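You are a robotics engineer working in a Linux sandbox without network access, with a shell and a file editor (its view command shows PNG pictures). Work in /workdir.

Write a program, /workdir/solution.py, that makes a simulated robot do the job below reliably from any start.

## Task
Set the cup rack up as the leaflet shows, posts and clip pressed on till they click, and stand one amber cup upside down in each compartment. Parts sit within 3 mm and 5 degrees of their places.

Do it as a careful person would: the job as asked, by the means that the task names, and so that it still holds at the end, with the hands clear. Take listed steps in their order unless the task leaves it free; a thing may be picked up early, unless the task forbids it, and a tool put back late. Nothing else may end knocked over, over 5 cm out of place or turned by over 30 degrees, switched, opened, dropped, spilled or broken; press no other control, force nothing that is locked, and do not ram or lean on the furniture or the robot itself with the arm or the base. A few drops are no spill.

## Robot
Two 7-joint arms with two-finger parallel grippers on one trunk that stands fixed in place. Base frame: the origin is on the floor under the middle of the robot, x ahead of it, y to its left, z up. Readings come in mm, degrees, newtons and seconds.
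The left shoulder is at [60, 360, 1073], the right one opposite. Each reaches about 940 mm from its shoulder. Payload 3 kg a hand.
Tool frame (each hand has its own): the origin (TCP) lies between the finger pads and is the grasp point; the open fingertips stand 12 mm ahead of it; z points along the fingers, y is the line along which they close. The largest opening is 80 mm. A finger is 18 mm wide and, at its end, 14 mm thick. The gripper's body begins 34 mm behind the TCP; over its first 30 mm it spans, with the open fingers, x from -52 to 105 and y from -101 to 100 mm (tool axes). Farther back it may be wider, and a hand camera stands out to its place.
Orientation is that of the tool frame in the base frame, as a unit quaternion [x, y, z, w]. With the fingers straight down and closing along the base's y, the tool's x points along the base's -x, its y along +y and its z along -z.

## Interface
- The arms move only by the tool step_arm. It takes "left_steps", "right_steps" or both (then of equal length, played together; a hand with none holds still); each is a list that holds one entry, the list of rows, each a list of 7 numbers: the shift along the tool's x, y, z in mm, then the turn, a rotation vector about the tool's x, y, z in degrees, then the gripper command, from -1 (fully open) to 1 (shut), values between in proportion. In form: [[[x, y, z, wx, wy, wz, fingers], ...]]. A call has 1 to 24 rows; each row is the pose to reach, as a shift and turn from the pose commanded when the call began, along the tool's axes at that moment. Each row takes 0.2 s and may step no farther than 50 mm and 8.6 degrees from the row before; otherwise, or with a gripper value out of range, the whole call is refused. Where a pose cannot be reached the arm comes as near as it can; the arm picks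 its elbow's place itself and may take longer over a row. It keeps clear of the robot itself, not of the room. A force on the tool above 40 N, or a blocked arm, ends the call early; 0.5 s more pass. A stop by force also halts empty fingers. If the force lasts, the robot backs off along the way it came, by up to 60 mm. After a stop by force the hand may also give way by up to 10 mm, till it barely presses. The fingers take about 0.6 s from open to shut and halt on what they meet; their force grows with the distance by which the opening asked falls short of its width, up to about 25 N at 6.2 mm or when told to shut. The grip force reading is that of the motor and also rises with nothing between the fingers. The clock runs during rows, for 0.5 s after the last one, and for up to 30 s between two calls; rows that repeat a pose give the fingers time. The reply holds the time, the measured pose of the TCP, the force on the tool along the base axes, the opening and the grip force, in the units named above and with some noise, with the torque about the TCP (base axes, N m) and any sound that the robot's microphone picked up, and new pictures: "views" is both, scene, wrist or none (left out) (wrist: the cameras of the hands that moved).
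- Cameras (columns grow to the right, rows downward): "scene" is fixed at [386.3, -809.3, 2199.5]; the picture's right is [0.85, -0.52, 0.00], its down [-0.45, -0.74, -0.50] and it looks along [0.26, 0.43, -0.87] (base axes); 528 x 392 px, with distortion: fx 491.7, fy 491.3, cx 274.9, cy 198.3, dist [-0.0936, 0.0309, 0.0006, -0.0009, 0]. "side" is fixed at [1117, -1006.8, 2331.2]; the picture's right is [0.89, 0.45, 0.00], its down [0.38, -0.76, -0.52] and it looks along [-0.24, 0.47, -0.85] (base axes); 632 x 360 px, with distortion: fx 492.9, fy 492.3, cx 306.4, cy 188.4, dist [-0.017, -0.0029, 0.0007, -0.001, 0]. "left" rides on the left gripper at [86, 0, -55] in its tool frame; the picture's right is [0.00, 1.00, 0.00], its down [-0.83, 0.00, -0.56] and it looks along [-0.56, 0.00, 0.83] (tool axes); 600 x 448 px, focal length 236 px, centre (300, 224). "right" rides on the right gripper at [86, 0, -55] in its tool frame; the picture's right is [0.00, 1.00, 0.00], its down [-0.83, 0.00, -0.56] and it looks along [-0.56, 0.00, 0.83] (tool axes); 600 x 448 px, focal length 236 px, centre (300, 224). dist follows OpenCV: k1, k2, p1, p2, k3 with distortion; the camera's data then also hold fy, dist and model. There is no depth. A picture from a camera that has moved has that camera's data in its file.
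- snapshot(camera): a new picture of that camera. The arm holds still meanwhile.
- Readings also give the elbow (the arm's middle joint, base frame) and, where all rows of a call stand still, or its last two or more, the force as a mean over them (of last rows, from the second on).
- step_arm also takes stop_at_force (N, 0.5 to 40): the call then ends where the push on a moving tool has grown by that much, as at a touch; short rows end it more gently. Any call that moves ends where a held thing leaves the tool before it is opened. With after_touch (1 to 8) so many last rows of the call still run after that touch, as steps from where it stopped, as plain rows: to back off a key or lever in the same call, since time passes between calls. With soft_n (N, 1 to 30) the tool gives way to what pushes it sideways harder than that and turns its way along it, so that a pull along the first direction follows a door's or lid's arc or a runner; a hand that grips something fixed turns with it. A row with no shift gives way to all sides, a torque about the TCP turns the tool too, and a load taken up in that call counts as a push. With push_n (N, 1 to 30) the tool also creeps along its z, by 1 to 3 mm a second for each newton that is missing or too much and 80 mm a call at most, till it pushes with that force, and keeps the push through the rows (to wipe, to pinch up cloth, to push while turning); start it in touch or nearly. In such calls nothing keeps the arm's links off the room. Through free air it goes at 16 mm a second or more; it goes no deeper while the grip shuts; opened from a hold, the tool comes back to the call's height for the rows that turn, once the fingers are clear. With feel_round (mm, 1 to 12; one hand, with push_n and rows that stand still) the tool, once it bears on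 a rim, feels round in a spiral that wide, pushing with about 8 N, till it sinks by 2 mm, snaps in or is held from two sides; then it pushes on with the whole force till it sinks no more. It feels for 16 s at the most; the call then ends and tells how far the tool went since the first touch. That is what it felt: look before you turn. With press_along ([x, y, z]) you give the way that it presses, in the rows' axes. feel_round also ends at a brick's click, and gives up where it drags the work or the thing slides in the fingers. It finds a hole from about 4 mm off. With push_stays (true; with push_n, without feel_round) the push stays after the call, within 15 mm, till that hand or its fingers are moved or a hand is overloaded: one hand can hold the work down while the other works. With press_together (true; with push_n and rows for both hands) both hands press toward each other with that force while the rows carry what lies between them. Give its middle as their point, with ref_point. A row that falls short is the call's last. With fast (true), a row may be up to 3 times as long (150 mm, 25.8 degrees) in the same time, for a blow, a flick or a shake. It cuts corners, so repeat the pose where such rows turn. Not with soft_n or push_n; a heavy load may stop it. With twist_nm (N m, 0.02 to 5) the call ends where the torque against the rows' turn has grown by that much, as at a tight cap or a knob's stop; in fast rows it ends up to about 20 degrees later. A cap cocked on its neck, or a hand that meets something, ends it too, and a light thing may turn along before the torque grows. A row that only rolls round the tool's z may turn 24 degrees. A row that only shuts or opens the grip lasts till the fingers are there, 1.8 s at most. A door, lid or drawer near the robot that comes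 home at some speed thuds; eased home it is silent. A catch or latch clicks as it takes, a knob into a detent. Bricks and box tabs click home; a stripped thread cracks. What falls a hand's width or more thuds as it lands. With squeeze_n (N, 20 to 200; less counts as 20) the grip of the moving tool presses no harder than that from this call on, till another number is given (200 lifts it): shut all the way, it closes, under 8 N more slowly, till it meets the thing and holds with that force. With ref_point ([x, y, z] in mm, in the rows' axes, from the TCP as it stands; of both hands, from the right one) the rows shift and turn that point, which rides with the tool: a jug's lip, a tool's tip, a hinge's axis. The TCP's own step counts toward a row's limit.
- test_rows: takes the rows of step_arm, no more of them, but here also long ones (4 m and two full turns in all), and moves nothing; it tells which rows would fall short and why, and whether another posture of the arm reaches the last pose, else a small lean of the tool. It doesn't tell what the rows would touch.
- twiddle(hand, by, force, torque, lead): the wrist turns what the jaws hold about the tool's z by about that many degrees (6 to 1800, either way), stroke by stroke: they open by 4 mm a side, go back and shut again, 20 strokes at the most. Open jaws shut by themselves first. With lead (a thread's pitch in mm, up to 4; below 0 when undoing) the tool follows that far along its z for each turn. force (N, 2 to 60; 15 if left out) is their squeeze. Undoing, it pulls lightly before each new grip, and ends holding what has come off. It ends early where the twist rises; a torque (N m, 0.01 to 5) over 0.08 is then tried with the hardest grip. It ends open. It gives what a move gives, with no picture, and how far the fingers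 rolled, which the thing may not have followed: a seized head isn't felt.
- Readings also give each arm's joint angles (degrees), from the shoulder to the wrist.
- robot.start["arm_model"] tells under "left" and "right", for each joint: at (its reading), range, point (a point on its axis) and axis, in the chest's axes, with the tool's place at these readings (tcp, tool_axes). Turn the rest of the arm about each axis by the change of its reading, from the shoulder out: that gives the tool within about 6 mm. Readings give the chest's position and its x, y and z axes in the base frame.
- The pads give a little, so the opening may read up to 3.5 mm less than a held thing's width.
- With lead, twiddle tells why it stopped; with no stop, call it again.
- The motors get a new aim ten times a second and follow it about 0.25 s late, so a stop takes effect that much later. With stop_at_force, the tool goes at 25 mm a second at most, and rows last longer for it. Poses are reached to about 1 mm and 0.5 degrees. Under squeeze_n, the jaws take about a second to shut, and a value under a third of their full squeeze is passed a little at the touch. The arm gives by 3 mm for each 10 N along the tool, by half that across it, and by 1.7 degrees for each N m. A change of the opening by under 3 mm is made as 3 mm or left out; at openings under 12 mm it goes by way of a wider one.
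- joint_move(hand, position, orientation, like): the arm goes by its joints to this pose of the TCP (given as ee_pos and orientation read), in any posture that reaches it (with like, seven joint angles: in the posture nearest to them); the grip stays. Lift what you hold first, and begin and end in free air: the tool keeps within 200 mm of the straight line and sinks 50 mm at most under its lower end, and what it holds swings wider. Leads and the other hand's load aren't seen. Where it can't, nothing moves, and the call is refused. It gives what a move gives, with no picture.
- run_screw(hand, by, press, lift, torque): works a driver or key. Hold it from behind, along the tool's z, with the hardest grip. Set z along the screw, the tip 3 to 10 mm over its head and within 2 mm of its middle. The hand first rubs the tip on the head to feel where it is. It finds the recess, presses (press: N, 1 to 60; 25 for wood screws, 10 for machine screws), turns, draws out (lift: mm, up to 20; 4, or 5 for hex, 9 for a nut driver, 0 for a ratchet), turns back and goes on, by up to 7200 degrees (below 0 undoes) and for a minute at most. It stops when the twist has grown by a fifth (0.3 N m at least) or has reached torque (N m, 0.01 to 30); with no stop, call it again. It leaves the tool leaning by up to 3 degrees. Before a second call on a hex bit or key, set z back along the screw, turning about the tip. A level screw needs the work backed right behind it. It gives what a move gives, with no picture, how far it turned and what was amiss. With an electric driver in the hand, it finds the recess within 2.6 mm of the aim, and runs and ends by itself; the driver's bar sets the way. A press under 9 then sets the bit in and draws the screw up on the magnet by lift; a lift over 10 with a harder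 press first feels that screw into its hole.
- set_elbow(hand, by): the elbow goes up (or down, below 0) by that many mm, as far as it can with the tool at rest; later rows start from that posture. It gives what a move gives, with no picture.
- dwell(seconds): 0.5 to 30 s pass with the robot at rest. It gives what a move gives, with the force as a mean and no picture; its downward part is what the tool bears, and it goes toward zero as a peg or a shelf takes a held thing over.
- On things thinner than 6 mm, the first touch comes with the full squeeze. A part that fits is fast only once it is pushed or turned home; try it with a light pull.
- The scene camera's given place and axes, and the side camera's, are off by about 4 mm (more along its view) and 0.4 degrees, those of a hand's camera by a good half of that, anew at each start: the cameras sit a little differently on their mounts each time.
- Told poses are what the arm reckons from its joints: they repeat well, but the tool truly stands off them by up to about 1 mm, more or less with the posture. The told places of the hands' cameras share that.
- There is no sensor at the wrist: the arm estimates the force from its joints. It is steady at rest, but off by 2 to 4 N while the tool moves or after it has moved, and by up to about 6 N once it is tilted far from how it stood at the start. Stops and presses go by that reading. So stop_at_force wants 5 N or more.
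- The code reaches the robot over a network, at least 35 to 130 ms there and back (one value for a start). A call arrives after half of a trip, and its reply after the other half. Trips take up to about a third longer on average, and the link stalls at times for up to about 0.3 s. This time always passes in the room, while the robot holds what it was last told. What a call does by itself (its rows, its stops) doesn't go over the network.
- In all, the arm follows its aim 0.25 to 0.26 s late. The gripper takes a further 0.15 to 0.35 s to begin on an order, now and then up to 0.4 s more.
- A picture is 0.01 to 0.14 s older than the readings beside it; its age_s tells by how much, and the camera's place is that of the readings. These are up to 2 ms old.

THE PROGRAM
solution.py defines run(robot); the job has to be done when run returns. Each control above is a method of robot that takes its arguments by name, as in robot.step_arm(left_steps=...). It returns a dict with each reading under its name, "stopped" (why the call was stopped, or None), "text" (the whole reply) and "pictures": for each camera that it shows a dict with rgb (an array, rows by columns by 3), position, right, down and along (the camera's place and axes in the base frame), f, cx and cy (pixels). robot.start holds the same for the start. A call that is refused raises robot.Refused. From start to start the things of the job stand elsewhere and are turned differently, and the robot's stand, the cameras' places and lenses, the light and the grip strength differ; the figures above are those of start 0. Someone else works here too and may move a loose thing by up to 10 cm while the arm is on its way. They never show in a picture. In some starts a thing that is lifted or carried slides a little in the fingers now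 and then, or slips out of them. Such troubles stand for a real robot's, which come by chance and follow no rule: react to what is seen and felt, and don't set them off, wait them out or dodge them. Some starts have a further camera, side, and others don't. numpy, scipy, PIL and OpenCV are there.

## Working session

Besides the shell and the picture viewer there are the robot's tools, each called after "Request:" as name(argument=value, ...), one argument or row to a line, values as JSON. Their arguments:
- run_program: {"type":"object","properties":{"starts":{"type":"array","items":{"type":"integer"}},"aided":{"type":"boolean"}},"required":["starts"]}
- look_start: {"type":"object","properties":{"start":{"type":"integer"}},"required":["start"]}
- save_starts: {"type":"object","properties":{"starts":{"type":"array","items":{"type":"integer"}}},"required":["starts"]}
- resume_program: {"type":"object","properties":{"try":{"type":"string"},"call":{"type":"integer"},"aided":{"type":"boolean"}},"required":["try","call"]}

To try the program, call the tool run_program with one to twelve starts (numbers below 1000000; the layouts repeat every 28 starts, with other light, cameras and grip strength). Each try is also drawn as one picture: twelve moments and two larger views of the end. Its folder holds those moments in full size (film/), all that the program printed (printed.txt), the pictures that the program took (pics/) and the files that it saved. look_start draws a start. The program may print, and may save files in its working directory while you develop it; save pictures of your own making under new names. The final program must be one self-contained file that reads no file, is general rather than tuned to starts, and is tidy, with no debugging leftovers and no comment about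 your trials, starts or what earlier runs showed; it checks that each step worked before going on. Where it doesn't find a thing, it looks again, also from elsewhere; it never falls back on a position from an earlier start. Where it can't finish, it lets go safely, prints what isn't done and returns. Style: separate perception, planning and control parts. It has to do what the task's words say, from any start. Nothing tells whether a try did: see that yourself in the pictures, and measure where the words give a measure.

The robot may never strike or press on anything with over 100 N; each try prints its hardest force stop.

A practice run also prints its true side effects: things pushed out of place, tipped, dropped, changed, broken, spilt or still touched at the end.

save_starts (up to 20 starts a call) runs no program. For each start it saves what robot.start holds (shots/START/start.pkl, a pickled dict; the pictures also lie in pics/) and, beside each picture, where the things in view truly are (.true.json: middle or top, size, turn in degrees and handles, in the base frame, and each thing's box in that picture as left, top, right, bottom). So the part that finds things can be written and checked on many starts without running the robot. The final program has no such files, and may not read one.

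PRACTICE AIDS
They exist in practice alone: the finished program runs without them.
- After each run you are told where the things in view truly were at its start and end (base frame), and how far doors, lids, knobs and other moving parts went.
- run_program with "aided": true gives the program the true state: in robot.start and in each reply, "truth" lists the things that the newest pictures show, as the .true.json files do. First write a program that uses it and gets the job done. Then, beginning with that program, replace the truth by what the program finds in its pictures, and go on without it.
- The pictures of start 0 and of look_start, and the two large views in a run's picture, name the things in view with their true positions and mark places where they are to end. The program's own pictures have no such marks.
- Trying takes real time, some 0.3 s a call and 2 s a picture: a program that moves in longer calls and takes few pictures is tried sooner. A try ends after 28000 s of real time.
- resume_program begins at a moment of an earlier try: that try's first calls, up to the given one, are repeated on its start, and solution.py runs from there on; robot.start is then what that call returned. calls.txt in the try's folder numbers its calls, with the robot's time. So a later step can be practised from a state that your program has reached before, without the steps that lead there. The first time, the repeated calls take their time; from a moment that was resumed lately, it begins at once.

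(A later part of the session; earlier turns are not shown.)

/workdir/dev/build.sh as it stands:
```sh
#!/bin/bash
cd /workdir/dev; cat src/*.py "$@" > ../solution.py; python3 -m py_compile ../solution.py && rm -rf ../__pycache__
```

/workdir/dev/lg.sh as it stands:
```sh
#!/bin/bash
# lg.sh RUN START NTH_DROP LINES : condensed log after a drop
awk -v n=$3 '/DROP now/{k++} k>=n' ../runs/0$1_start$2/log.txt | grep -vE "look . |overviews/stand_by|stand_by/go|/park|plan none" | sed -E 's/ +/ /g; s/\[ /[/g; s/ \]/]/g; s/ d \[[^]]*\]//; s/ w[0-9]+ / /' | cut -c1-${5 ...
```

```bash
cd /workdir/dev && ./build.sh devlog.py drop.py && cat src/80_skills.py src/70_arms.py
```

```text
# ======================================================================================
# Control: skills
# ======================================================================================

LOOKOUTS = {name: np.array([790.0, y, TABLE_HEIGHT + 30]) for name, y in (("left", 200), ("middle", -100), ("right", -400))}
SWINGS = ((-30, 30), (-10, 45), (-45, 10))
PROBES = ((0, 0), (0, 0), (1.3, 0), (-1.3, 0), (0, 1.3), (0, -1.3), (0, 0))
SAFE_HEIGHT = 165.0
RACK_FAR_DEPTH = 845.0


class Worker:
    """The robot at the table, with what it knows of the things there."""

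    def __init__(self, robot):
        self.arms, self.world = Arms(robot), World()
        self.setbacks, self.taken_at = 0, None

    @property
    def holder(self):
        return next((arm for arm in self.arms.values() if self.world.load(arm)), None)

    # Moving about

    def route(self, arm, goal):
        load = self.world.load(arm)
        moving = [hand_corners(max(arm.gap, arm.opening))] + [apply(part.own, part.shape.skin[::4]) for part in load]
        obstacles = obstacle_points(self.world.others(*load))
        return plan_route(arm.side, arm.pose, goal, np.vstack(moving), obstacles, self.world.level)

    def park(self, arm):
        arm.move(*self.route(arm, parked(arm.side)), pace=40)

    def clear_way(self, arm, route):
        """Parks the other hand if it is in the way of a route."""
        if not arms_clear(arm.side, stations(arm.pose, route, 50), arm.other.pose):
            if arm.other.held_width:
                raise Trouble("the arms are in each other's way")
            self.park(arm.other)

    def unwind(self, arm):
        """Brings an arm whose joints near their ends back to an easy posture, high over the table."""
        high = shift(670, 280 * OUTWARD[arm.side], 1060) @ pointing(0)
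        self.park(arm.other)
        with suppress(Trouble):
            arm.move(*self.route(arm, high))
        if arm.pose[2, 3] > self.world.level + 240:
            arm.change_posture(high)

    def go(self, arm, goal):
        """Takes a hand to a pose over everything on the table."""
        if arm.wound and not self.holder:
            with suppress(Trouble):
                self.unwind(arm)
        route = self.route(arm, goal)
        self.clear_way(arm, route)
        arm.move(*route, pace=24 if arm.held_width else 40)

    def look_from(self, arm, tool):
        self.stand_by(arm, tool)
        return arm.look()

    def stand_by(self, arm, tool):
        """Takes a hand to a pose with its fingers, if they are empty, out of its camera's way."""
        opening = arm.opening if arm.held_width else WIDE_OPEN
        if max(apart(arm.pose, tool)) > 3 or opening != arm.opening:
            arm.opening = opening
            self.go(arm, tool)

    # Finding things

    def overviews(self, arm, near):
        tools = plan_overviews(arm.side, near, self.world.level, SWINGS[self.setbacks % len(SWINGS)])
        if not tools:
            raise Trouble(f"the {arm.side} hand gets no view")
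        return [self.look_from(arm, tool) for tool in tools]

    def calibrate(self, arm, near):
        """Finds the rack with one hand's camera, and from it that camera's errors."""
        views = self.overviews(arm, near)
        mount, gains = shift_of_mount(views) @ arm.mount, white_gains(views[0], self.world.level)
        for view in views:
            view.correct(mount, gains)
        rack, fit = find_level_thing(views, alone(RACK), self.world.level)
        if not confirmed(views, RACK, rack, fit, ()):
            raise Trouble("the rack is not in sight")
        error, rack = calibrate_mount(views, upright(*rack[:3, 3], yaw_of(rack)))
        arm.mount, arm.gains = error @ mount, gains
        return rack

    def survey(self):
        """Finds the rack, the cups, and the tray with the parts in its stands."""
        world, left, right = self.world, self.arms["left"], self.arms["right"]
        world.rack, world.parts = None, []
        rack = self.calibrate(right, LOOKOUTS["middle"])
        cup_views = self.overviews(right, LOOKOUTS["right"])
        again = self.calibrate(left, rack[:3, 3] + 30 * UP)
        world.level, world.rack = (rack[2, 3] + again[2, 3]) / 2, Thing(RACK, again)
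        views = self.overviews(left, LOOKOUTS["left"])
        tray, fit = find_level_thing(views, alone(TRAY) + TRAY_STANDS, world.level, world.others())
        if not confirmed(views, TRAY, tray, fit, world.others()):
            raise Trouble("the tray is not in sight")
        world.tray = Thing(TRAY, tray)
        world.parts += [Thing(shape, own, world.tray) for shape, own in TRAY_STANDS]
        find_standing_parts(world, cup_views, CUP)

    def review_carrier(self, arm, carrier):
        views = self.overviews(arm, carrier.pose[:3, 3] + 30 * UP)
        if not find_carrier(self.world, views, carrier):
            raise Trouble(f"the {carrier.shape.name} is not in sight")
        return views

    def review(self, closely):
        """Looks over the table anew; with a part in the hand, only at the rack.

        With `closely`, a missing part counts as found only after both hands have looked at it from near.
        """
        world, left, right = self.world, self.arms["left"], self.arms["right"]
        if self.holder:
            self.review_carrier(self.holder, world.rack)
            return
        all_views = []
        for arm, carrier in ((right, world.rack), (left, world.tray), (right, None)):
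            views = self.review_carrier(arm, carrier) if carrier else self.overviews(arm, LOOKOUTS["right"])
            forget_missing(world, views)
            for shape in [] if closely else world.missing():
                find_standing_parts(world, views, shape)
            all_views += views
        for shape in world.missing():
            while shape in world.missing() and self.seek(shape, all_views):
                pass

    def seek(self, shape, views):
        """Looks closely with both hands where the views hint at a part that lies about. Returns whether it is found."""
        world = self.world
        for hint in StraySearch(views, shape, world.level, world.others()).hints():
            near = shape.middle_at(hint)
            close = [self.look_from(arm, tool) for arm in self.arms.values()
                     for tool in plan_close_views(arm.side, near, world.level, SWINGS[self.setbacks % len(SWINGS)])]
            align_views(world, close, near)
            place = StraySearch(close, shape, world.level, world.others()).find(hint)
            if place is not None:
                world.add(shape, place)
                return True
        return False

    def back_off(self):
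        """After a setback: raises the hands, with the fingers off everything but a part that they still hold."""
        self.setbacks += 1
        for arm in self.arms.values():
            load = self.world.load(arm)
            if load:
                arm.open(0.0)
            if load and arm.gap > 1.5:
                arm.held_width = arm.gap
            elif not arm.opening:
                self.world.parts = [part for part in self.world.parts if part not in load]
                arm.open(arm.gap + 12)
        for arm in self.arms.from_above():
            height = self.world.level + SAFE_HEIGHT - arm.pose[2, 3]
            if height > 5:
                self.clear_way(arm, [shift(z=height) @ arm.pose])
                arm.rise(height, pace=12)

    def withdraw(self):
        self.back_off()
        for arm in self.arms.from_above():
            if not arm.held_width:
                self.park(arm)

    # Taking

    def lower_fingers(self, arm, tool, further=0.0):
        if arm.feel(backed_off(tool, 28), backed_off(tool, -further)) > further + 3:
            raise Trouble("the fingers met something on their way down")

    def take(self, transfer):
        """Shuts the fingers on a thing, after a last look from just above it."""
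        arm, thing = self.arms[transfer.side], transfer.thing
        grasp = inverse(thing.pose) @ transfer.take
        arm.opening = transfer.grasp.opening
        self.clear_way(arm, [shift(z=80) @ transfer.take, shift(z=80) @ transfer.leave, transfer.leave])
        self.go(arm, backed_off(transfer.take, 50))
        if not track_before_taking(self.world, [arm.look()], thing):
            raise Trouble(f"the {thing.shape.name} is not where it was")
        self.lower_fingers(arm, thing.pose @ grasp, further=4.0 * (tilt_of(thing.pose) > 45))
        arm.grip(transfer.grasp.width)
        self.taken_at = arm.pose if tilt_of(thing.pose) < 6 else None
        return arm

    def drag(self, arm, carrier, goal):
        """Slides the rack or the tray, which the hand has taken, over the table."""
        arm.move(goal @ inverse(self.world.levelled(carrier)) @ arm.pose, pace=8)
        carrier.put(goal)
        self.release(arm)
        if not track_carrier(self.world, [arm.look()], carrier):
            raise Trouble(f"the {carrier.shape.name} did not follow the hand")

    def push(self, carrier, target):
        plan = plan_push(self.world, carrier, target)
        if not plan:
            raise Trouble(f"there is no room to push the {carrier.shape.name}")
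        arm, planned_for = self.arms[plan[0]], carrier.pose
        self.clear_way(arm, [*plan[1:], shift(z=90) @ plan[-1]])
        if not track_carrier(self.world, [self.look_from(arm, shift(z=70) @ plan[1])], carrier):
            raise Trouble(f"the {carrier.shape.name} is not where it was")
        before, touch, after = (shift(*(carrier.pose - planned_for)[:2, 3]) @ tool for tool in plan[1:])
        self.lower_fingers(arm, before)
        arm.feel(after, force=25)
        carrier.put(shift(*(arm.pose - touch)[:2, 3]) @ carrier.pose)
        back = before @ inverse(touch) @ arm.pose
        arm.move(back, shift(z=90) @ back, pace=15)
        if not track_carrier(self.world, [arm.look()], carrier):
            raise Trouble(f"the {carrier.shape.name} did not follow the hand")

    def fetch(self, seats):
        """Picks up a part for one of some like seats. The rack is pushed off where it leaves the hand no room."""
        world, shape = self.world, seats[0].shape
        transfer = plan_fetch(world, seats)
        if not transfer and any(map(world.beside_rack, world.loose(shape))):
            self.push(world.rack, np.array([RACK_FAR_DEPTH, *world.rack.pose[1:3, 3]]))
            transfer = plan_fetch(world, seats)
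        if not transfer:
            raise Trouble(f"no {shape.name} is in sight and within reach")
        part = transfer.thing
        try:
            arm = self.take(transfer)
        except Trouble:
            world.parts.remove(part)
            raise
        part.put_in_hand(arm.pose @ turn(*transfer.grasp.skew) @ inverse(arm.pose) @ part.pose, arm)
        arm.rise(25, pace=6)

    def hand_over(self, handover):
        """Passes the held part to the other hand, unless a look shows that it lies otherwise than planned."""
        giver, taker = self.holder, self.holder.other
        part, = self.world.load(giver)
        taker.opening = handover.grasp.opening
        self.park(taker)
        self.go(giver, handover.give)
        taker.move(*self.route(taker, handover.take @ shift(z=-150)), handover.take @ shift(z=-60))
        planned_for = part.pose
        try:
            if not track_passed(self.world, [giver.look(), taker.look()], part):
                raise Trouble(f"the {part.shape.name} is not seen in the hand")
            if apart(part.pose, planned_for)[1] < 12:
                tool = part.pose @ handover.grasp.tool
                if taker.feel(tool @ shift(z=-35), tool) > 3:
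                    raise Trouble("the fingers met something on their way to the other hand")
                taker.grip(handover.grasp.width)
                part.put_in_hand(part.pose, taker)
                self.taken_at = None
        finally:
            free = part.carrier.other
            free.open(max(free.opening, free.gap + 12))
            free.move(free.pose @ shift(z=-40), free.pose @ shift(z=-130), pace=15)
            self.park(free)

    def release(self, arm):
        arm.open(arm.gap + 11)
        arm.move(backed_off(arm.pose, 60), pace=15)

    def put_down(self):
        """Sets the held part down where its hand took it, or else on a free spot."""
        arm = self.holder
        part, = self.world.load(arm)
        tool = plan_laying_down(self.world, arm.side, part) if self.taken_at is None else self.taken_at
        self.go(arm, shift(z=40) @ tool)
        arm.feel(shift(z=-4) @ tool)
        self.world.parts.remove(part)
        self.release(arm)

    # Seating

    def both_views(self, arm):
        views = [arm.look(), arm.other.look()]
        if not track_together(self.world, *views, self.world.rack):
            raise Trouble("the rack is not where it was")
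        return views

    def insert(self, arm, part, seat):
        """Lines the held part up over its seat, as both cameras see it, and lowers it in, if need be a little aside."""
        overrun, slack, misses = 4.0, seat.depth / 2 if part.shape in PUSH_FITS else 3.5, 0
        for _ in PROBES:
            if not track_held(self.world, self.both_views(arm), part):
                self.put_down()
                raise Trouble(f"the {part.shape.name} is not seen in the hand")
            goal = self.world.goal(seat) @ shift(*PROBES[misses])
            tool = nearest_like(part.shape, goal, part.pose) @ inverse(part.own)
            entry = shift(z=seat.depth) @ tool
            distance, angle = apart(arm.pose, shift(z=10) @ entry)
            if distance > 5 or angle > 3:
                arm.move(shift(z=20) @ entry, shift(z=10) @ entry, pace=6)
            elif arm.feel(shift(z=14) @ entry, entry, shift(z=-overrun) @ tool) < overrun + slack:
                return
            else:
                arm.rise(entry[2, 3] + 10 - arm.pose[2, 3], pace=6)
                misses += 1
        raise Trouble(f"the {part.shape.name} does not go in")

    def press(self, arm, clicks):
        """Presses straight down, harder and harder, till a new click is heard, and eases off again."""
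        start, ordered = arm.pose[2, 3], 0.0
        while self.arms.clicks == clicks and arm.force[2] < 31 and start - arm.pose[2, 3] < 10 and ordered < 30:
            step = 6.0 if arm.force[2] < 12 else 2.5
            if arm.play([shift(z=-step * share) @ arm.pose for share in (0.3, 0.6, 1, 1)]):
                return
            ordered += step
        if ordered:
            arm.play([shift(z=ordered - (start - arm.pose[2, 3])) @ arm.pose] * 3)

    def press_home(self, part):
        """Presses with the fingertips on a part that sits in its place but has not clicked."""
        plan = plan_press(self.world, part)
        if not plan:
            raise Trouble(f"there is no room to press the {part.shape.name}")
        arm, touch = self.arms[plan[0]], inverse(part.pose) @ plan[1]
        arm.opening, clicks = 0.0, self.arms.clicks
        self.go(arm, shift(z=45) @ part.pose @ touch)
        if not track_carrier(self.world, [arm.look()], self.world.rack):
            raise Trouble("the rack is not where it was")
        arm.feel(shift(z=15) @ part.pose @ touch, shift(z=-6) @ part.pose @ touch)
        self.press(arm, clicks)
        arm.rise(60, pace=15)
        part.clicked = self.arms.clicks > clicks
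        if not part.clicked:
            raise Trouble("none was heard")

    def let_go(self, arm, part, seat):
        """Leaves a part in its seat. Returns whether it is seen afterwards."""
        part.put(nearest_like(part.shape, self.world.goal(seat), part.pose), self.world.rack, seat)
        self.release(arm)
        return track_seated(self.world, self.both_views(arm), part)

    def centre(self, arm, cup, grasp):
        """Takes a cup again and moves it to the middle of its compartment."""
        way = (self.world.goal(cup.seat) - cup.pose)[:2, 3]
        self.lower_fingers(arm, cup.pose @ grasp)
        arm.grip(cup.shape.width)
        arm.feel(shift(z=3) @ arm.pose, shift(*way, 3) @ arm.pose, shift(*way, -1) @ arm.pose, pace=2)

    def fill(self, seat, tool):
        """Brings the held part to its seat and checks that it sits there."""
        world, arm, watcher = self.world, self.holder, self.holder.other
        part, = world.load(arm)
        self.go(arm, shift(z=seat.depth + 10) @ tool)
        self.stand_by(watcher, plan_watch(world, watcher.side, watcher.pose, arm.pose, arm.gap, part.shape, part.pose))
        clicks = self.arms.clicks
        self.insert(arm, part, seat)
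        if part.shape in PUSH_FITS:
            self.press(arm, clicks)
        part.clicked = part.shape in PUSH_FITS and self.arms.clicks > clicks
        grasp = inverse(part.own)
        seen = self.let_go(arm, part, seat)
        if seen and part.shape is CUP and seat.holds(part.own, slack=3) and not seat.holds(part.own, slack=-0.5):
            self.centre(arm, part, grasp)
            seen = self.let_go(arm, part, seat)
        if part.clicked:
            part.own = seat.place
        elif not (seen and seat.holds(part.own)):
            part.seat = None
            raise Trouble(f"the {part.shape.name} does not sit right")

    def inspect(self):
        """Checks from both sides that the cups still stand in the middles of their compartments."""
        world = self.world
        doubtful = [part for part in world.load(world.rack) if part.shape is CUP and part.seat]
        for arm in self.arms.values():
            if doubtful:
                views = self.review_carrier(arm, world.rack)
                doubtful = [cup for cup in doubtful
                            if not (track_resting(world, views, cup) and cup.seat.holds(cup.own, slack=0.6))]
        for cup in doubtful:
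            cup.seat = None


# ======================================================================================
# Control: the arms
# ======================================================================================

MAX_ROWS = 24
EASY_POSTURE, MOST_TWISTS = [0, 20, 0, 100, 0, 60, 0], (100, 125, 150)


class Trouble(Exception):
    """A step did not go as planned."""


class Arm:
    """One arm with its hand and camera, and their newest readings. `pose` is that of the tool."""

    def __init__(self, arms, side):
        self.arms, self.side = arms, side
        self.mount, self.gains = np.eye(4), np.ones(3)
        self.read(arms.robot.start)
        self.opening, self.held_width = self.gap, None

    def read(self, reply):
        rotation = Rotation.from_quat(reply[f"{self.side}_orientation"]).as_matrix()
        self.pose = pose(reply[f"{self.side}_ee_pos"], rotation)
        self.gap = reply[f"{self.side}_finger_gap"]
        self.force = np.array(reply[f"{self.side}_wrist_force"])
        self.wound = bool(np.any(np.abs(reply[f"{self.side}_joint angles"][0:6:2]) > MOST_TWISTS))

    @property
    def other(self):
        return self.arms[OTHER[self.side]]

    def play(self, path, **options):
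        """Runs through up to MAX_ROWS tool poses. Returns why it stopped early, or None."""
        fingers = float(np.clip(1 - 2 * self.opening / WIDE_OPEN, -1, 1))
        rows = [[*as_step(inverse(self.pose) @ tool).tolist(), fingers] for tool in path]
        stopped = self.arms.call("step_arm", **{f"{self.side}_steps": [rows]}, **options)["stopped"]
        for arm in self.arms.values():
            if arm.held_width and (arm.gap < arm.held_width - 2 or arm is self and "left the tool" in (stopped or "")):
                arm.held_width = None
                raise Trouble(f"the load slipped in the {arm.side} hand")
        return stopped

    def rows(self, waypoints, pace):
        """Tool poses at most `pace` apart that ease from waypoint to waypoint, in pieces of one call each."""
        path = []
        for first, second in zip([self.pose, *waypoints], waypoints):
            distance, angle = apart(first, second)
            ease_in = [] if path else [0.4]
            speeds = ease_in + [1.0] * int(np.ceil(max(distance / pace, angle / 7.5) - sum(ease_in) - 0.4)) + [0.4]
            path += [between(first, second, share) for share in np.cumsum(speeds) / sum(speeds)]
        return np.array_split(np.array(path), -(-len(path) // MAX_ROWS))

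    def move(self, *waypoints, pace=30.0, **options):
        """Goes straight from waypoint to waypoint, expecting nothing in the way."""
        for piece in self.rows(waypoints, pace):
            stopped = self.play(piece, **options)
            distance, angle = apart(self.pose, piece[-1])
            if stopped or distance > 15 or angle > 5:
                raise Trouble(stopped or f"the {self.side} arm fell short")

    def rise(self, height, **options):
        self.move(shift(z=height) @ self.pose, **options)

    def feel(self, *waypoints, force=8.0, pace=5.0):
        """Goes slowly through the waypoints till it touches. Returns how far above the last one it ends."""
        for piece in self.rows(waypoints, pace):
            if self.play(piece, stop_at_force=force):
                break
        return self.pose[2, 3] - waypoints[-1][2, 3]

    def change_posture(self, tool):
        self.arms.call("joint_move", hand=self.side, position=tool[:3, 3].tolist(), like=EASY_POSTURE,
                       orientation=Rotation.from_matrix(tool[:3, :3]).as_quat().tolist())

    def open(self, opening):
        self.opening, self.held_width = min(opening, WIDE_OPEN), None
        self.play([self.pose] * 3)

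    def grip(self, width):
        self.open(0.0)
        if not max(width - 4, 1.5) < self.gap < width + 3:
            raise Trouble(f"the fingers shut to {self.gap:.0f} mm instead of {width:.0f} mm")
        self.held_width = self.gap

    def look(self):
        picture = self.arms.robot.snapshot(camera=self.side)["pictures"][self.side]
        hands = {arm.side: (arm.pose, arm.gap) for arm in self.arms.values()}
        return View(picture, self.side, hands, self.mount, self.gains)


class Arms(dict):
    """Both arms by their sides, and the number of clicks heard so far."""

    def __init__(self, robot):
        self.robot, self.clicks = robot, 0
        super().__init__({side: Arm(self, side) for side in SHOULDERS})

    def from_above(self):
        return sorted(self.values(), key=lambda arm: -arm.pose[2, 3])

    def call(self, control, **arguments):
        try:
            reply = getattr(self.robot, control)(**arguments)
        except self.robot.Refused as refusal:
            raise Trouble(str(refusal)) from refusal
        for arm in self.values():
            arm.read(reply)
        self.clicks += any(sound in str(reply.get("heard")) for sound in ("snap", "click"))
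        return reply
```

Request:
run_program(
  starts=[85,86,40,87,88,89],
  aided=true,
)

```text
start 85: the program ran to its end; ended at 1821 s after 719 calls; force stops 0; side effects: none; picture: runs/019_start85/film.png
truly, at the start (base frame, mm): cup rack middle [799.0, -142.0, 771.0], turned -90.0 degrees; long divider middle [767.0, 209.0, 770.0], turned -106.0 degrees; long divider middle [813.0, 196.0, 770.0], turned -106.0 degrees; short divider middle [860.0, 183.0, 770.0], turned -106.0 degrees; short divider middle [906.0, 170.0, 770.0], turned -106.0 degrees; amber cup middle [855.0, -336.0, 796.0], turned -90.0 degrees; amber cup middle [855.0, -420.0, 796.0], turned -90.0 degrees; amber cup middle [855.0, -504.0, 796.0], turned -90.0 degrees; amber cup middle [775.0, -336.0, 796.0], turned -90.0 degrees; amber cup middle [775.0, -420.0, 796.0], turned -90.0 degrees; amber cup middle [775.0, -504.0, 796.0], turned -90.0 degrees; amber cup middle [695.0, -336.0, 796.0], turned -90.0 degrees; amber cup middle [695.0, -420.0, 796.0], turned -90.0 degrees; amber cup middle [695.0, -504.0, 796.0], turned -90.0 degrees; stacking post middle [739.0, 334.0, 778.0], turned -106.0 degrees; stacking post middle [725.0, 286.0, 778.0], turned -106.0 degrees
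truly, at the end (base frame, mm): cup rack middle [797.0, -124.0, 771.0], turned -90.0 degrees; long divider middle [761.0, -123.0, 768.0], turned -90.0 degrees; long divider middle [834.0, -123.0, 768.0], turned -90.0 degrees; short divider middle [797.0, -80.0, 768.0], turned 0.0 degrees; short divider middle [798.0, -166.0, 768.0], turned -180.0 degrees; amber cup middle [855.0, -163.0, 815.0], turned -67.0 degrees; amber cup middle [723.0, -37.0, 792.0], turned -59.0 degrees; amber cup middle [725.0, -124.0, 792.0], turned -45.0 degrees; amber cup middle [870.0, -36.0, 792.0], turned -90.0 degrees; amber cup middle [878.0, -214.0, 792.0], turned -60.0 degrees; amber cup middle [790.0, -210.0, 792.0], turned -106.0 degrees; amber cup middle [869.0, -109.0, 792.0], turned -84.0 degrees; amber cup middle [797.0, -36.0, 792.0], turned -160.0 degrees; amber cup middle [797.0, -124.0, 792.0], turned -44.0 degrees; stacking post middle [693.0, -249.0, 821.0], turned -41.0 degrees; stacking post middle [692.0, 1.0, 821.0], turned -166.0 degrees
right short divider: the load slipped in the left hand
left short divider: the fingers shut to 0 mm instead of 44 mm
near right post: the load slipped in the left hand
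near right post: no post is in sight and within reach
middle left cup: the load slipped in the right hand
near left cup: the cup is not where it was
near left cup: the load slipped in the right hand
near left cup: the fingers met something on their way down
near left cup: the fingers met something on their way down
near left cup: the cup is not where it was
near right cup: no cup is in sight and within reach
near right cup: no cup is in sight and within reach
near right cup: no cup is in sight and within reach
near right cup: no cup is in sight and within reach
near right cup: no cup is in sight and within reach
near right cup: no cup is in sight and within reach
Not done: near right cup
calls 719 wall 2183

start 86: the program ran to its end; ended at 1143 s after 551 calls; force stops 0; side effects: none; picture: runs/019_start86/film.png
truly, at the start (base frame, mm): cup rack middle [766.0, -137.0, 771.0], turned -87.0 degrees; long divider middle [744.0, 197.0, 770.0], turned -88.0 degrees; long divider middle [792.0, 198.0, 770.0], turned -88.0 degrees; short divider middle [839.0, 200.0, 770.0], turned -88.0 degrees; short divider middle [887.0, 201.0, 770.0], turned -88.0 degrees; amber cup middle [855.0, -336.0, 796.0], turned -90.0 degrees; amber cup middle [855.0, -420.0, 796.0], turned -90.0 degrees; amber cup middle [855.0, -504.0, 796.0], turned -90.0 degrees; amber cup middle [775.0, -336.0, 796.0], turned -90.0 degrees; amber cup middle [775.0, -420.0, 796.0], turned -90.0 degrees; amber cup middle [775.0, -504.0, 796.0], turned -90.0 degrees; amber cup middle [695.0, -336.0, 796.0], turned -90.0 degrees; amber cup middle [695.0, -420.0, 796.0], turned -90.0 degrees; amber cup middle [695.0, -504.0, 796.0], turned -90.0 degrees; stacking post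 middle [678.0, 307.0, 778.0], turned -88.0 degrees; stacking post middle [680.0, 257.0, 778.0], turned -88.0 degrees
truly, at the end (base frame, mm): cup rack middle [765.0, -124.0, 771.0], turned -90.0 degrees; long divider middle [729.0, -124.0, 768.0], turned -90.0 degrees; long divider middle [801.0, -124.0, 768.0], turned -90.0 degrees; short divider middle [765.0, -167.0, 768.0], turned 180.0 degrees; short divider middle [765.0, -81.0, 768.0], turned 0.0 degrees; amber cup middle [692.0, -37.0, 792.0], turned -60.0 degrees; amber cup middle [692.0, -124.0, 792.0], turned -60.0 degrees; amber cup middle [692.0, -209.0, 792.0], turned -91.0 degrees; amber cup middle [838.0, -37.0, 792.0], turned -98.0 degrees; amber cup middle [838.0, -211.0, 792.0], turned -61.0 degrees; amber cup middle [764.0, -210.0, 792.0], turned -109.0 degrees; amber cup middle [839.0, -124.0, 792.0], turned -105.0 degrees; amber cup middle [764.0, -38.0, 792.0], turned -30.0 degrees; amber cup middle [766.0, -124.0, 792.0], turned -60.0 degrees; stacking post middle [659.0, -249.0, 821.0], turned -134.0 degrees; stacking post middle [870.0, 0.0, 821.0], turned -63.0 degrees
near long divider: the load slipped in the left hand
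left short divider: the load slipped in the left hand
far right post: the load slipped in the right hand
far left post: the load slipped in the left hand
far left cup: the load slipped in the right hand
middle right cup: the load slipped in the right hand
near right cup: the load slipped in the right hand
The rack is set up and filled.
calls 551 wall 1373

start 40: the program ran to its end; ended at 995 s after 479 calls; force stops 0; side effects: none; picture: runs/019_start40/film.png
truly, at the start (base frame, mm): cup rack middle [762.0, -115.0, 771.0], turned -87.0 degrees; long divider middle [750.0, 207.0, 770.0], turned -95.0 degrees; long divider middle [798.0, 203.0, 770.0], turned -95.0 degrees; short divider middle [846.0, 198.0, 770.0], turned -95.0 degrees; short divider middle [893.0, 194.0, 770.0], turned -95.0 degrees; amber cup middle [855.0, -336.0, 796.0], turned -90.0 degrees; amber cup middle [855.0, -420.0, 796.0], turned -90.0 degrees; amber cup middle [855.0, -504.0, 796.0], turned -90.0 degrees; amber cup middle [775.0, -336.0, 796.0], turned -90.0 degrees; amber cup middle [775.0, -420.0, 796.0], turned -90.0 degrees; amber cup middle [775.0, -504.0, 796.0], turned -90.0 degrees; amber cup middle [695.0, -336.0, 796.0], turned -90.0 degrees; amber cup middle [695.0, -420.0, 796.0], turned -90.0 degrees; amber cup middle [695.0, -504.0, 796.0], turned -90.0 degrees; stacking post middle [699.0, 325.0, 778.0], turned -95.0 degrees; stacking post middle [694.0, 275.0, 778.0], turned -95.0 degrees
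truly, at the end (base frame, mm): cup rack middle [760.0, -123.0, 771.0], turned -90.0 degrees; long divider middle [724.0, -123.0, 768.0], turned -90.0 degrees; long divider middle [797.0, -123.0, 768.0], turned -90.0 degrees; short divider middle [761.0, -166.0, 768.0], turned -180.0 degrees; short divider middle [760.0, -80.0, 768.0], turned 0.0 degrees; amber cup middle [688.0, -36.0, 792.0], turned -56.0 degrees; amber cup middle [687.0, -123.0, 792.0], turned -60.0 degrees; amber cup middle [688.0, -209.0, 792.0], turned -60.0 degrees; amber cup middle [834.0, -36.0, 792.0], turned -90.0 degrees; amber cup middle [834.0, -209.0, 792.0], turned -60.0 degrees; amber cup middle [762.0, -210.0, 792.0], turned -105.0 degrees; amber cup middle [834.0, -122.0, 792.0], turned -90.0 degrees; amber cup middle [760.0, -36.0, 792.0], turned -57.0 degrees; amber cup middle [761.0, -123.0, 792.0], turned -45.0 degrees; stacking post middle [655.0, -248.0, 821.0], turned -135.0 degrees; stacking post middle [655.0, 2.0, 821.0], turned -137.0 degrees
left short divider: the load slipped in the left hand
near left post: the load slipped in the left hand
middle left cup: the load slipped in the right hand
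near left cup: the load slipped in the right hand
near left cup: the cup is not where it was
The rack is set up and filled.
calls 479 wall 1191

start 87: the program ran to its end; ended at 1422 s after 658 calls; force stops 0; side effects: none; picture: runs/019_start87/film.png
truly, at the start (base frame, mm): cup rack middle [797.0, -124.0, 771.0], turned -95.0 degrees; long divider middle [729.0, 200.0, 770.0], turned -87.0 degrees; long divider middle [777.0, 202.0, 770.0], turned -87.0 degrees; short divider middle [825.0, 204.0, 770.0], turned -87.0 degrees; short divider middle [873.0, 206.0, 770.0], turned -87.0 degrees; amber cup middle [852.0, -331.0, 796.0], turned -89.0 degrees; amber cup middle [854.0, -415.0, 796.0], turned -89.0 degrees; amber cup middle [855.0, -499.0, 796.0], turned -89.0 degrees; amber cup middle [772.0, -332.0, 796.0], turned -89.0 degrees; amber cup middle [774.0, -416.0, 796.0], turned -89.0 degrees; amber cup middle [775.0, -500.0, 796.0], turned -89.0 degrees; amber cup middle [692.0, -334.0, 796.0], turned -89.0 degrees; amber cup middle [694.0, -418.0, 796.0], turned -89.0 degrees; amber cup middle [695.0, -502.0, 796.0], turned -89.0 degrees; stacking post middle [662.0, 309.0, 778.0], turned -87.0 degrees; stacking post middle [665.0, 259.0, 778.0], turned -87.0 degrees
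truly, at the end (base frame, mm): cup rack middle [794.0, -125.0, 771.0], turned -90.0 degrees; long divider middle [758.0, -125.0, 768.0], turned -90.0 degrees; long divider middle [831.0, -125.0, 768.0], turned -90.0 degrees; short divider middle [794.0, -169.0, 768.0], turned 180.0 degrees; short divider middle [795.0, -82.0, 768.0], turned 0.0 degrees; amber cup middle [794.0, -211.0, 792.0], turned -59.0 degrees; amber cup middle [721.0, -124.0, 792.0], turned -44.0 degrees; amber cup middle [721.0, -211.0, 792.0], turned -59.0 degrees; amber cup middle [869.0, -39.0, 792.0], turned -89.0 degrees; amber cup middle [868.0, -212.0, 792.0], turned -59.0 degrees; amber cup middle [721.0, -39.0, 792.0], turned 18.0 degrees; amber cup middle [868.0, -125.0, 792.0], turned -89.0 degrees; amber cup middle [795.0, -39.0, 792.0], turned -29.0 degrees; amber cup middle [795.0, -125.0, 792.0], turned -45.0 degrees; stacking post middle [689.0, 0.0, 821.0], turned -120.0 degrees; stacking post middle [899.0, -1.0, 821.0], turned -75.0 degrees
far long divider: the load slipped in the left hand
far right post: the load slipped in the right hand
far right post: the fingers met something on their way down
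far right post: the fingers met something on their way down
far right post: the fingers met something on their way down
near right post: no post is in sight and within reach
near right post: no post is in sight and within reach
near right post: no post is in sight and within reach
near right post: no post is in sight and within reach
far middle cup: the load slipped in the right hand
middle right cup: the load slipped in the right hand
The rack is set up and filled.
calls 658 wall 1635

start 88: the program ran to its end; ended at 675 s after 322 calls; force stops 1, the hardest at 40 N; side effects: none; picture: runs/019_start88/film.png
truly, at the start (base frame, mm): cup rack middle [783.0, -132.0, 771.0], turned -86.0 degrees; long divider middle [736.0, 225.0, 770.0], turned -98.0 degrees; long divider middle [784.0, 219.0, 770.0], turned -98.0 degrees; short divider middle [831.0, 212.0, 770.0], turned -98.0 degrees; short divider middle [879.0, 205.0, 770.0], turned -98.0 degrees; amber cup middle [855.0, -336.0, 796.0], turned -90.0 degrees; amber cup middle [855.0, -420.0, 796.0], turned -90.0 degrees; amber cup middle [855.0, -504.0, 796.0], turned -90.0 degrees; amber cup middle [775.0, -336.0, 796.0], turned -90.0 degrees; amber cup middle [775.0, -420.0, 796.0], turned -90.0 degrees; amber cup middle [775.0, -504.0, 796.0], turned -90.0 degrees; amber cup middle [695.0, -336.0, 796.0], turned -90.0 degrees; amber cup middle [695.0, -420.0, 796.0], turned -90.0 degrees; amber cup middle [695.0, -504.0, 796.0], turned -90.0 degrees; stacking post middle [691.0, 345.0, 778.0], turned -98.0 degrees; stacking post middle [684.0, 295.0, 778.0], turned -98.0 degrees
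truly, at the end (base frame, mm): cup rack middle [780.0, -122.0, 771.0], turned -91.0 degrees; long divider middle [744.0, -122.0, 768.0], turned -91.0 degrees; long divider middle [817.0, -123.0, 768.0], turned -91.0 degrees; short divider middle [780.0, -165.0, 768.0], turned 179.0 degrees; short divider middle [782.0, -80.0, 768.0], turned 179.0 degrees; amber cup middle [855.0, -336.0, 796.0], turned -90.0 degrees; amber cup middle [855.0, -420.0, 796.0], turned -90.0 degrees; amber cup middle [855.0, -504.0, 796.0], turned -90.0 degrees; amber cup middle [775.0, -336.0, 796.0], turned -90.0 degrees; amber cup middle [775.0, -420.0, 796.0], turned -90.0 degrees; amber cup middle [775.0, -504.0, 796.0], turned -90.0 degrees; amber cup middle [695.0, -336.0, 796.0], turned -90.0 degrees; amber cup middle [695.0, -420.0, 796.0], turned -90.0 degrees; amber cup middle [695.0, -504.0, 796.0], turned -90.0 degrees; stacking post middle [672.0, -245.0, 821.0], turned -151.0 degrees; stacking post middle [678.0, 5.0, 821.0], turned -166.0 degrees
clip: the load slipped in the left hand
clip: no clip is in sight and within reach
clip: the load slipped in the right hand
clip: the fingers shut to 0 mm instead of 39 mm
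clip: no clip is in sight and within reach
clip: no clip is in sight and within reach
Not done: clip; far left cup; far middle cup; far right cup; middle left cup; middle middle cup; middle right cup; near left cup; near middle cup; near right cup
calls 322 wall 787

start 89: the program ran to its end; ended at 997 s after 479 calls; force stops 0; side effects: none; picture: runs/019_start89/film.png
truly, at the start (base frame, mm): cup rack middle [773.0, -122.0, 771.0], turned -87.0 degrees; long divider middle [750.0, 193.0, 770.0], turned -91.0 degrees; long divider middle [798.0, 192.0, 770.0], turned -91.0 degrees; short divider middle [846.0, 191.0, 770.0], turned -91.0 degrees; short divider middle [894.0, 189.0, 770.0], turned -91.0 degrees; amber cup middle [870.0, -341.0, 796.0], turned -96.0 degrees; amber cup middle [861.0, -425.0, 796.0], turned -96.0 degrees; amber cup middle [852.0, -508.0, 796.0], turned -96.0 degrees; amber cup middle [791.0, -333.0, 796.0], turned -96.0 degrees; amber cup middle [782.0, -416.0, 796.0], turned -96.0 degrees; amber cup middle [773.0, -500.0, 796.0], turned -96.0 degrees; amber cup middle [711.0, -324.0, 796.0], turned -96.0 degrees; amber cup middle [702.0, -408.0, 796.0], turned -96.0 degrees; amber cup middle [693.0, -491.0, 796.0], turned -96.0 degrees; stacking post middle [691.0, 307.0, 778.0], turned -91.0 degrees; stacking post middle [690.0, 257.0, 778.0], turned -91.0 degrees
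truly, at the end (base frame, mm): cup rack middle [772.0, -124.0, 771.0], turned -90.0 degrees; long divider middle [808.0, -124.0, 768.0], turned -90.0 degrees; long divider middle [736.0, -124.0, 768.0], turned -90.0 degrees; short divider middle [772.0, -167.0, 768.0], turned 180.0 degrees; short divider middle [772.0, -81.0, 768.0], turned 0.0 degrees; amber cup middle [699.0, -210.0, 792.0], turned -81.0 degrees; amber cup middle [700.0, -37.0, 792.0], turned -177.0 degrees; amber cup middle [698.0, -124.0, 792.0], turned -68.0 degrees; amber cup middle [846.0, -124.0, 792.0], turned -96.0 degrees; amber cup middle [846.0, -210.0, 792.0], turned -36.0 degrees; amber cup middle [772.0, -211.0, 792.0], turned -111.0 degrees; amber cup middle [846.0, -37.0, 792.0], turned -112.0 degrees; amber cup middle [773.0, -38.0, 792.0], turned -96.0 degrees; amber cup middle [772.0, -124.0, 792.0], turned -51.0 degrees; stacking post middle [667.0, 2.0, 821.0], turned -120.0 degrees; stacking post middle [877.0, 1.0, 821.0], turned -75.0 degrees
far right post: the load slipped in the right hand
near right post: no post is in sight and within reach
near right post: no post is in sight and within reach
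near left cup: the load slipped in the right hand
near middle cup: the load slipped in the right hand
The rack is set up and filled.
calls 479 wall 1198
```

```bash
cd /workdir/dev && ./lg.sh 19 88 1 140 190
```

```text
DROP now
#189 t359 attempt/go L [619.3 -2.2 894.5] g 0.0 F [0.2 3.4 -1.3] j 22 32 11 HEARD thud 
TROUBLE the load slipped in the left hand
== looking again
#190 t360 back_off/open L [619.3 -2.2 894.5] g 0.0 F [0.3 3.4 -1.3] j 22 32 11 
#191 t362 back_off/open L [619.3 -2.2 894.5] g 12.0 F [0.3 3.3 -1.3] j 22 32 11 
#192 t363 back_off/rise L [619.5 -1.9 906.1] g 12.0 F [0.9 0.9 -1.9] j 22 31 11 
 ok rack [697.5 -121.1 740.9] -1.0 s 0.46 4610 c 0.93 0.91
 ok cup [856.4 -423.9 749.1] 0.0 s 0.38 184 c 0.97 0.88
 ok cup [856.2 -338.5 748.8] 0.0 s 0.33 212 c 0.95 0.94
 ok cup [695.8 -338.8 747.6] -0.0 s 0.34 284 c 0.66 1.0
 ok cup [776. -424.1 748.1] -0.0 s 0.31 176 c 0.87 0.94
 ok cup [776.4 -338.5 748.6] 0.0 s 0.34 308 c 0.93 1.0
 ok cup [695. -422.7 748.5] 0.0 s 0.38 109 c 0.79 0.94
 NO clip [656.8 132. 747.7] -8.4 s 0.05 245 c 0.0 1.0
 ok tray [772.2 218.2 740.1] -8.5 s 0.62 688 c 1.0 1.0
 NO clip [662. 132.9 748.3] -8.3 s 0.18 224 c 0.07 1.0
 ok cup [856.3 -420.2 749.] 0.0 s 0.4 279 c 0.89 1.0
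 ok cup [856.4 -505.1 748.4] 0.0 s 0.34 269 c 0.86 1.0
 ok cup [775.8 -504.4 748.9] 0.0 s 0.29 307 c 0.85 1.0
 ok cup [857.3 -335.4 748.8] 0.0 s 0.39 286 c 0.89 1.0
 ok cup [695.6 -334.3 747.5] -0.0 s 0.27 303 c 0.75 1.0
 ok cup [776.2 -419.8 748.1] 0.0 s 0.28 306 c 0.84 1.0
 ok cup [776.7 -335. 748.6] 0.0 s 0.29 306 c 0.8 1.0
 ok cup [695. -503.4 746.5] -0.0 s 0.36 293 c 0.8 1.0
 ok cup [695.1 -419.7 748.6] -0.0 s 0.23 306 c 0.75 1.0
 NO clip [661.8 132. 748.3] -8.3 s 0.07 116 c 0.0 1.0
 guesses clip [195, 197, 199, 201, 203, 205] [657.7 57.9 751.2] t96
 ok rack [696.5 -121.9 741.] -0.7 s 0.59 1640 c 0.69 0.81
 ok rack [696.1 -121.9 741.5] -0.8 s 0.51 1296 c 0.96 0.41
 ok rack [696.3 -121.5 740.9] -1.0 s 0.45 1880 c 0.89 0.52
 ok rack [696.4 -122.3 739.9] -0.9 s 0.49 1178 c 0.99 0.47
 guesses clip [207, 209, 212, 214] [658.1 57.6 749.9] t80
 ok clip [672.3 65.8 747.8] 69.4 s 0.5 360 c 0.97 1.0
 FOUND clip [207, 209, 212, 214] [659.6 57.9 747.4] t92 true
 rescue right [659.5 57.7 755.3] lean 2.03 w 30.0 21 (0, 0, 28) cpu 3.23
#215 t420 take/go R [658.3 57.8 805.2] g 50.9 F [0.2 0.2 1.7] j 11 56 31 
 ok clip [669.9 64.4 747.7] 69.0 s 0.5 44 c 1.0 0.37
#217 t424 lower_fingers/feel R [658. 56.9 753.1] g 50.9 F [1.7 0.6 1.9] j 12 62 29 
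#218 t425 grip/open R [657.5 57.1 753.] g 29.3 F [2.9 -0.3 3.4] j 12 62 28 
#219 t427 fetch/rise R [657.4 56.4 776.6] g 29.3 F [0.4 1. 1.4] j 12 59 29 
== putting the held part down
#220 t432 put_down/go R [658.8 -254.4 874.1] g 29.3 F [1.2 -0.5 -0.1] j -25 31 37 
#221 t436 put_down/go R [661.3 -600.7 794.6] g 29.3 F [0.2 -1.9 1.6] j -47 44 27 
#222 t440 put_down/feel R [659.6 -600. 753.] g 29.3 F [0.7 0.5 1.9] j -45 48 24 11 (right hand): the force on the tool changed by as much as was asked
#223 t441 release/open R [659.8 -599. 753.1] g 40.3 F [1.5 0.7 2.2] j -45 48 24 
#224 t443 put_down/release R [658.6 -599.6 812.3] g 40.3 F [1. 0.3 -0.4] j -47 41 27 
TROUBLE no clip is in sight and within reach
TEXT "time: 443.0\nleft_ee_pos: [641.8, 428.9, 1000.8]\nleft_orientation: [0.002, 1.0, -0.001, 0.001]\nleft_wrist_force: [-0.7, 2.0, -0.4]\nleft_wrist_torque: [-0.25, -0.15, -0.11]\nleft_fin
== looking again
#225 t446 back_off/rise R [658.5 -599.7 906.2] g 40.3 F [1.8 -1.1 -2.3] j -51 32 32 
 ok rack [697.8 -121. 740.9] -1.0 s 0.45 4848 c 0.96 0.92
 ok cup [695.7 -338.5 747.9] -0.0 s 0.33 248 c 0.64 1.0
 ok cup [776.4 -338. 748.7] 0.0 s 0.43 170 c 0.95 1.0
 ok cup [695. -422.5 749.] 0.0 s 0.33 199 c 0.79 0.84
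 NO clip [662.5 130.5 748.3] -8.5 s 0.06 245 c 0.0 1.0
 ok tray [772.3 217.8 740.1] -8.5 s 0.64 688 c 1.0 1.0
 NO clip [662.9 135.5 747.7] -8.9 s 0.08 249 c 0.09 1.0
 ok cup [856.6 -420.4 749.2] 0.0 s 0.38 292 c 0.94 1.0
 ok cup [856.9 -505.6 749.] 0.0 s 0.41 257 c 0.89 1.0
 ok cup [776.2 -504.4 748.9] 0.0 s 0.31 279 c 0.96 1.0
 ok cup [856.8 -335.8 749.2] 0.0 s 0.33 281 c 0.86 1.0
 ok cup [696.1 -334.9 748.2] -0.0 s 0.19 304 c 0.71 1.0
 ok cup [776.7 -420. 748.4] 0.0 s 0.26 307 c 0.9 1.0
 ok cup [777.1 -334.8 748.6] 0.0 s 0.28 306 c 0.84 1.0
 ok cup [695.3 -504.2 746.4] -0.0 s 0.31 285 c 0.83 1.0
 ok cup [695.1 -420.2 748.9] 0.0 s 0.19 305 c 0.82 1.0
 NO clip [658.3 131.6 747.9] -8.5 s 0.0 0 c 0.0 0.0
 guesses clip [227, 229, 231, 233, 235, 237] [659.1 -597.8 749.7] t93 [657.7 -586.5 759.7] t48
 NO rack [697.8 -121. 740.9] -1.0 s 0.0 0 c 0.0 0.0
 NO rack [699.2 -120.9 741.2] -0.2 s 0.42 18 c 0.0 0.0
 guesses clip [239, 241] [660.9 -599.4 747.8] t95 [660.3 -592.9 759.5] t88
 ok clip [645.5 -599.2 746.9] 94.8 s 0.6 274 c 1.0 1.0
 FOUND clip [239, 241] [660.5 -598.6 746.9] t90 true
 rescue right [652.5 -598.7 754.9] lean 1.3 w 39.4 15 (0, 0, 0) cpu 0.11
#242 t488 take/go R [653.1 -598. 804.9] g 54.0 F [0.4 1.3 -0.7] j -35 38 13 
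 ok clip [644.7 -598.8 747.1] 94.4 s 0.58 109 c 1.0 1.0
#244 t491 lower_fingers/feel R [651.3 -598.6 753.] g 54.0 F [-0.8 1.5 6.] j -34 44 12 
#245 t492 grip/open R [651.9 -598.4 753.2] g 39.6 F [0.5 1.8 3.5] j -34 44 12 
#246 t494 fetch/rise R [651.5 -598.8 775.6] g 39.6 F [0.8 1.7 0.4] j -34 41 13 
#248 t499 hand_over/go R [651. -598.6 861.2] g 10.8 F [1.5 -0.1 0.1] j -36 31 15 5 (right hand): the held thing left the tool
TROUBLE the load slipped in the right hand
== looking again
#249 t500 back_off/open R [651.3 -598.5 861.3] g 0.0 F [1.1 -0.3 -0.5] j -36 31 15 
#250 t502 back_off/open R [651.3 -598.5 861.3] g 12.0 F [1.2 -0.3 -0.7] j -36 31 15 
#251 t503 back_off/rise R [650.9 -598.6 906.1] g 12.0 F [1.3 0.4 1.] j -37 27 16 
 ok rack [697.6 -121. 740.9] -1.0 s 0.47 4553 c 0.94 0.92
 ok cup [855.1 -337.9 748.9] 0.0 s 0.42 132 c 0.93 0.91
 ok cup [695.6 -338.6 748.4] -0.0 s 0.38 307 c 0.69 1.0
 ok cup [775.4 -423.2 748.8] 0.0 s 0.3 222 c 0.91 0.91
 ok cup [775.9 -337.7 748.5] 0.0 s 0.36 226 c 0.92 1.0
 ok cup [694.2 -421.9 749.2] 0.0 s 0.34 172 c 0.83 0.91
 ok tray [772.4 218.1 740.] -8.5 s 0.62 688 c 1.0 1.0
 ok cup [856.5 -420.5 749.1] 0.0 s 0.41 288 c 0.93 1.0
 ok cup [856.7 -505.4 748.7] 0.0 s 0.39 289 c 0.86 1.0
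 ok cup [776.1 -504.8 748.9] 0.0 s 0.36 283 c 0.92 1.0
 ok cup [857.2 -335.9 748.9] 0.0 s 0.37 291 c 0.89 1.0
 ok cup [695.8 -335.1 748.3] -0.0 s 0.3 303 c 0.7 1.0
 ok cup [776.2 -419.9 748.7] 0.0 s 0.27 307 c 0.79 1.0
 ok cup [776.9 -335. 748.5] 0.0 s 0.3 307 c 0.8 1.0
 ok cup [695.9 -506.4 746.3] 0.0 s 0.29 292 c 0.73 1.0
 ok cup [695.5 -419.8 748.9] 0.0 s 0.2 305 c 0.83 1.0
 guesses clip [253, 255, 257, 259, 261, 263] [665.4 -606.4 750.9] t86 [668.6 -595. 767.4] t48
 NO rack [697.6 -121. 740.9] -1.0 s 0.0 0 c 0.0 0.0
 ok rack [700.8 -121.2 741.6] -0.6 s 0.42 690 c 0.91 0.31
 guesses clip [265, 267] [667.1 -608.8 747.7] t96 [665.6 -606. 760.6] t76
 ok clip [682.4 -609.8 752.9] 4.0 s 0.33 283 c 0.9 1.0
 FOUND clip [265, 267] [667.8 -607.4 750.1] t101 true
 rescue right [675.9 -608.9 755.6] lean 4.87 w 39.4 21 (0, 0, 28) cpu 2.83
#268 t551 take/go R [676.1 -608.5 805.7] g 60.7 F [0.1 0.2 1.7] j -53 50 36 
 ok clip [685.2 -613.9 752.9] 2.7 s 0.28 138 c 1.0 1.0
#270 t555 lower_fingers/feel R [678.4 -612.9 752.9] g 60.7 F [1.2 1.9 4.9] j -50 56 33 
#271 t556 grip/open R [678.5 -613.5 752.8] g 0.0 F [0.5 -1.4 1.4] j -50 56 33 1 (right hand): the force on the tool passed its limit at 40 N (the readings are from after the stop)
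TROUBLE the fingers shut to 0 mm instead of 39 mm
== looking again
#272 t557 back_off/open R [678.4 -613.5 752.8] g 12.0 F [0.8 -0.7 0.9] j -50 56 33 
#273 t561 back_off/rise R [678. -613.5 905.8] g 12.0 F [1.6 1.4 0.] j -55 41 40 
 ok rack [697.6 -120.9 740.8] -1.0 s 0.46 4583 c 0.93 0.91
 ok cup [855.9 -423.3 749.1] 0.0 s 0.37 177 c 0.97 0.88
 ok cup [855.4 -337.9 748.6] 0.0 s 0.37 216 c 0.95 0.94
 ok cup [695.6 -338.5 748.1] -0.0 s 0.37 280 c 0.68 1.0
 ok cup [774.3 -421.9 748.9] 0.0 s 0.35 173 c 0.87 0.94
 ok cup [776.2 -338.1 748.7] 0.0 s 0.35 308 c 0.93 1.0
 ok cup [694.6 -422.1 748.9] 0.0 s 0.37 106 c 0.8 0.94
 NO clip [657.2 132.9 747.8] -8.6 s 0.05 244 c 0.0 1.0
 ok tray [772.3 218. 740.1] -8.5 s 0.65 688 c 1.0 1.0
 NO clip [662. 129.8 748.2] -8.4 s 0.17 258 c 0.06 1.0
 ok cup [856. -420.5 749.] 0.0 s 0.38 283 c 0.89 1.0
 ok cup [855.8 -505.1 748.6] 0.0 s 0.34 262 c 0.86 1.0
 ok cup [775.6 -504.4 748.7] 0.0 s 0.29 307 c 0.87 1.0
 ok cup [856.9 -335.6 748.8] 0.0 s 0.38 290 c 0.9 1.0
 ok cup [695.6 -334.5 748.] -0.0 s 0.24 301 c 0.75 1.0
 ok cup [776.1 -419.9 748.7] 0.0 s 0.26 306 c 0.85 1.0
 ok cup [776.7 -335.2 748.7] 0.0 s 0.27 306 c 0.78 1.0
 ok cup [694.9 -503.5 746.6] -0.0 s 0.34 294 c 0.82 1.0
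 ok cup [695.3 -419.2 748.8] 0.0 s 0.18 306 c 0.82 1.0
 NO clip [659.3 132. 748.1] -8.5 s 0.02 115 c 0.0 1.0
 guesses clip [275, 277, 279, 281, 283, 285] [655.2 -577.3 751.5] t94 [653.7 -568.1 768.5] t108
 NO rack [697.6 -120.9 740.9] -1.0 s 0.0 0 c 0.0 0.0
 ok rack [700.1 -122.1 741.6] -1.1 s 0.45 451 c 0.83 0.41
```

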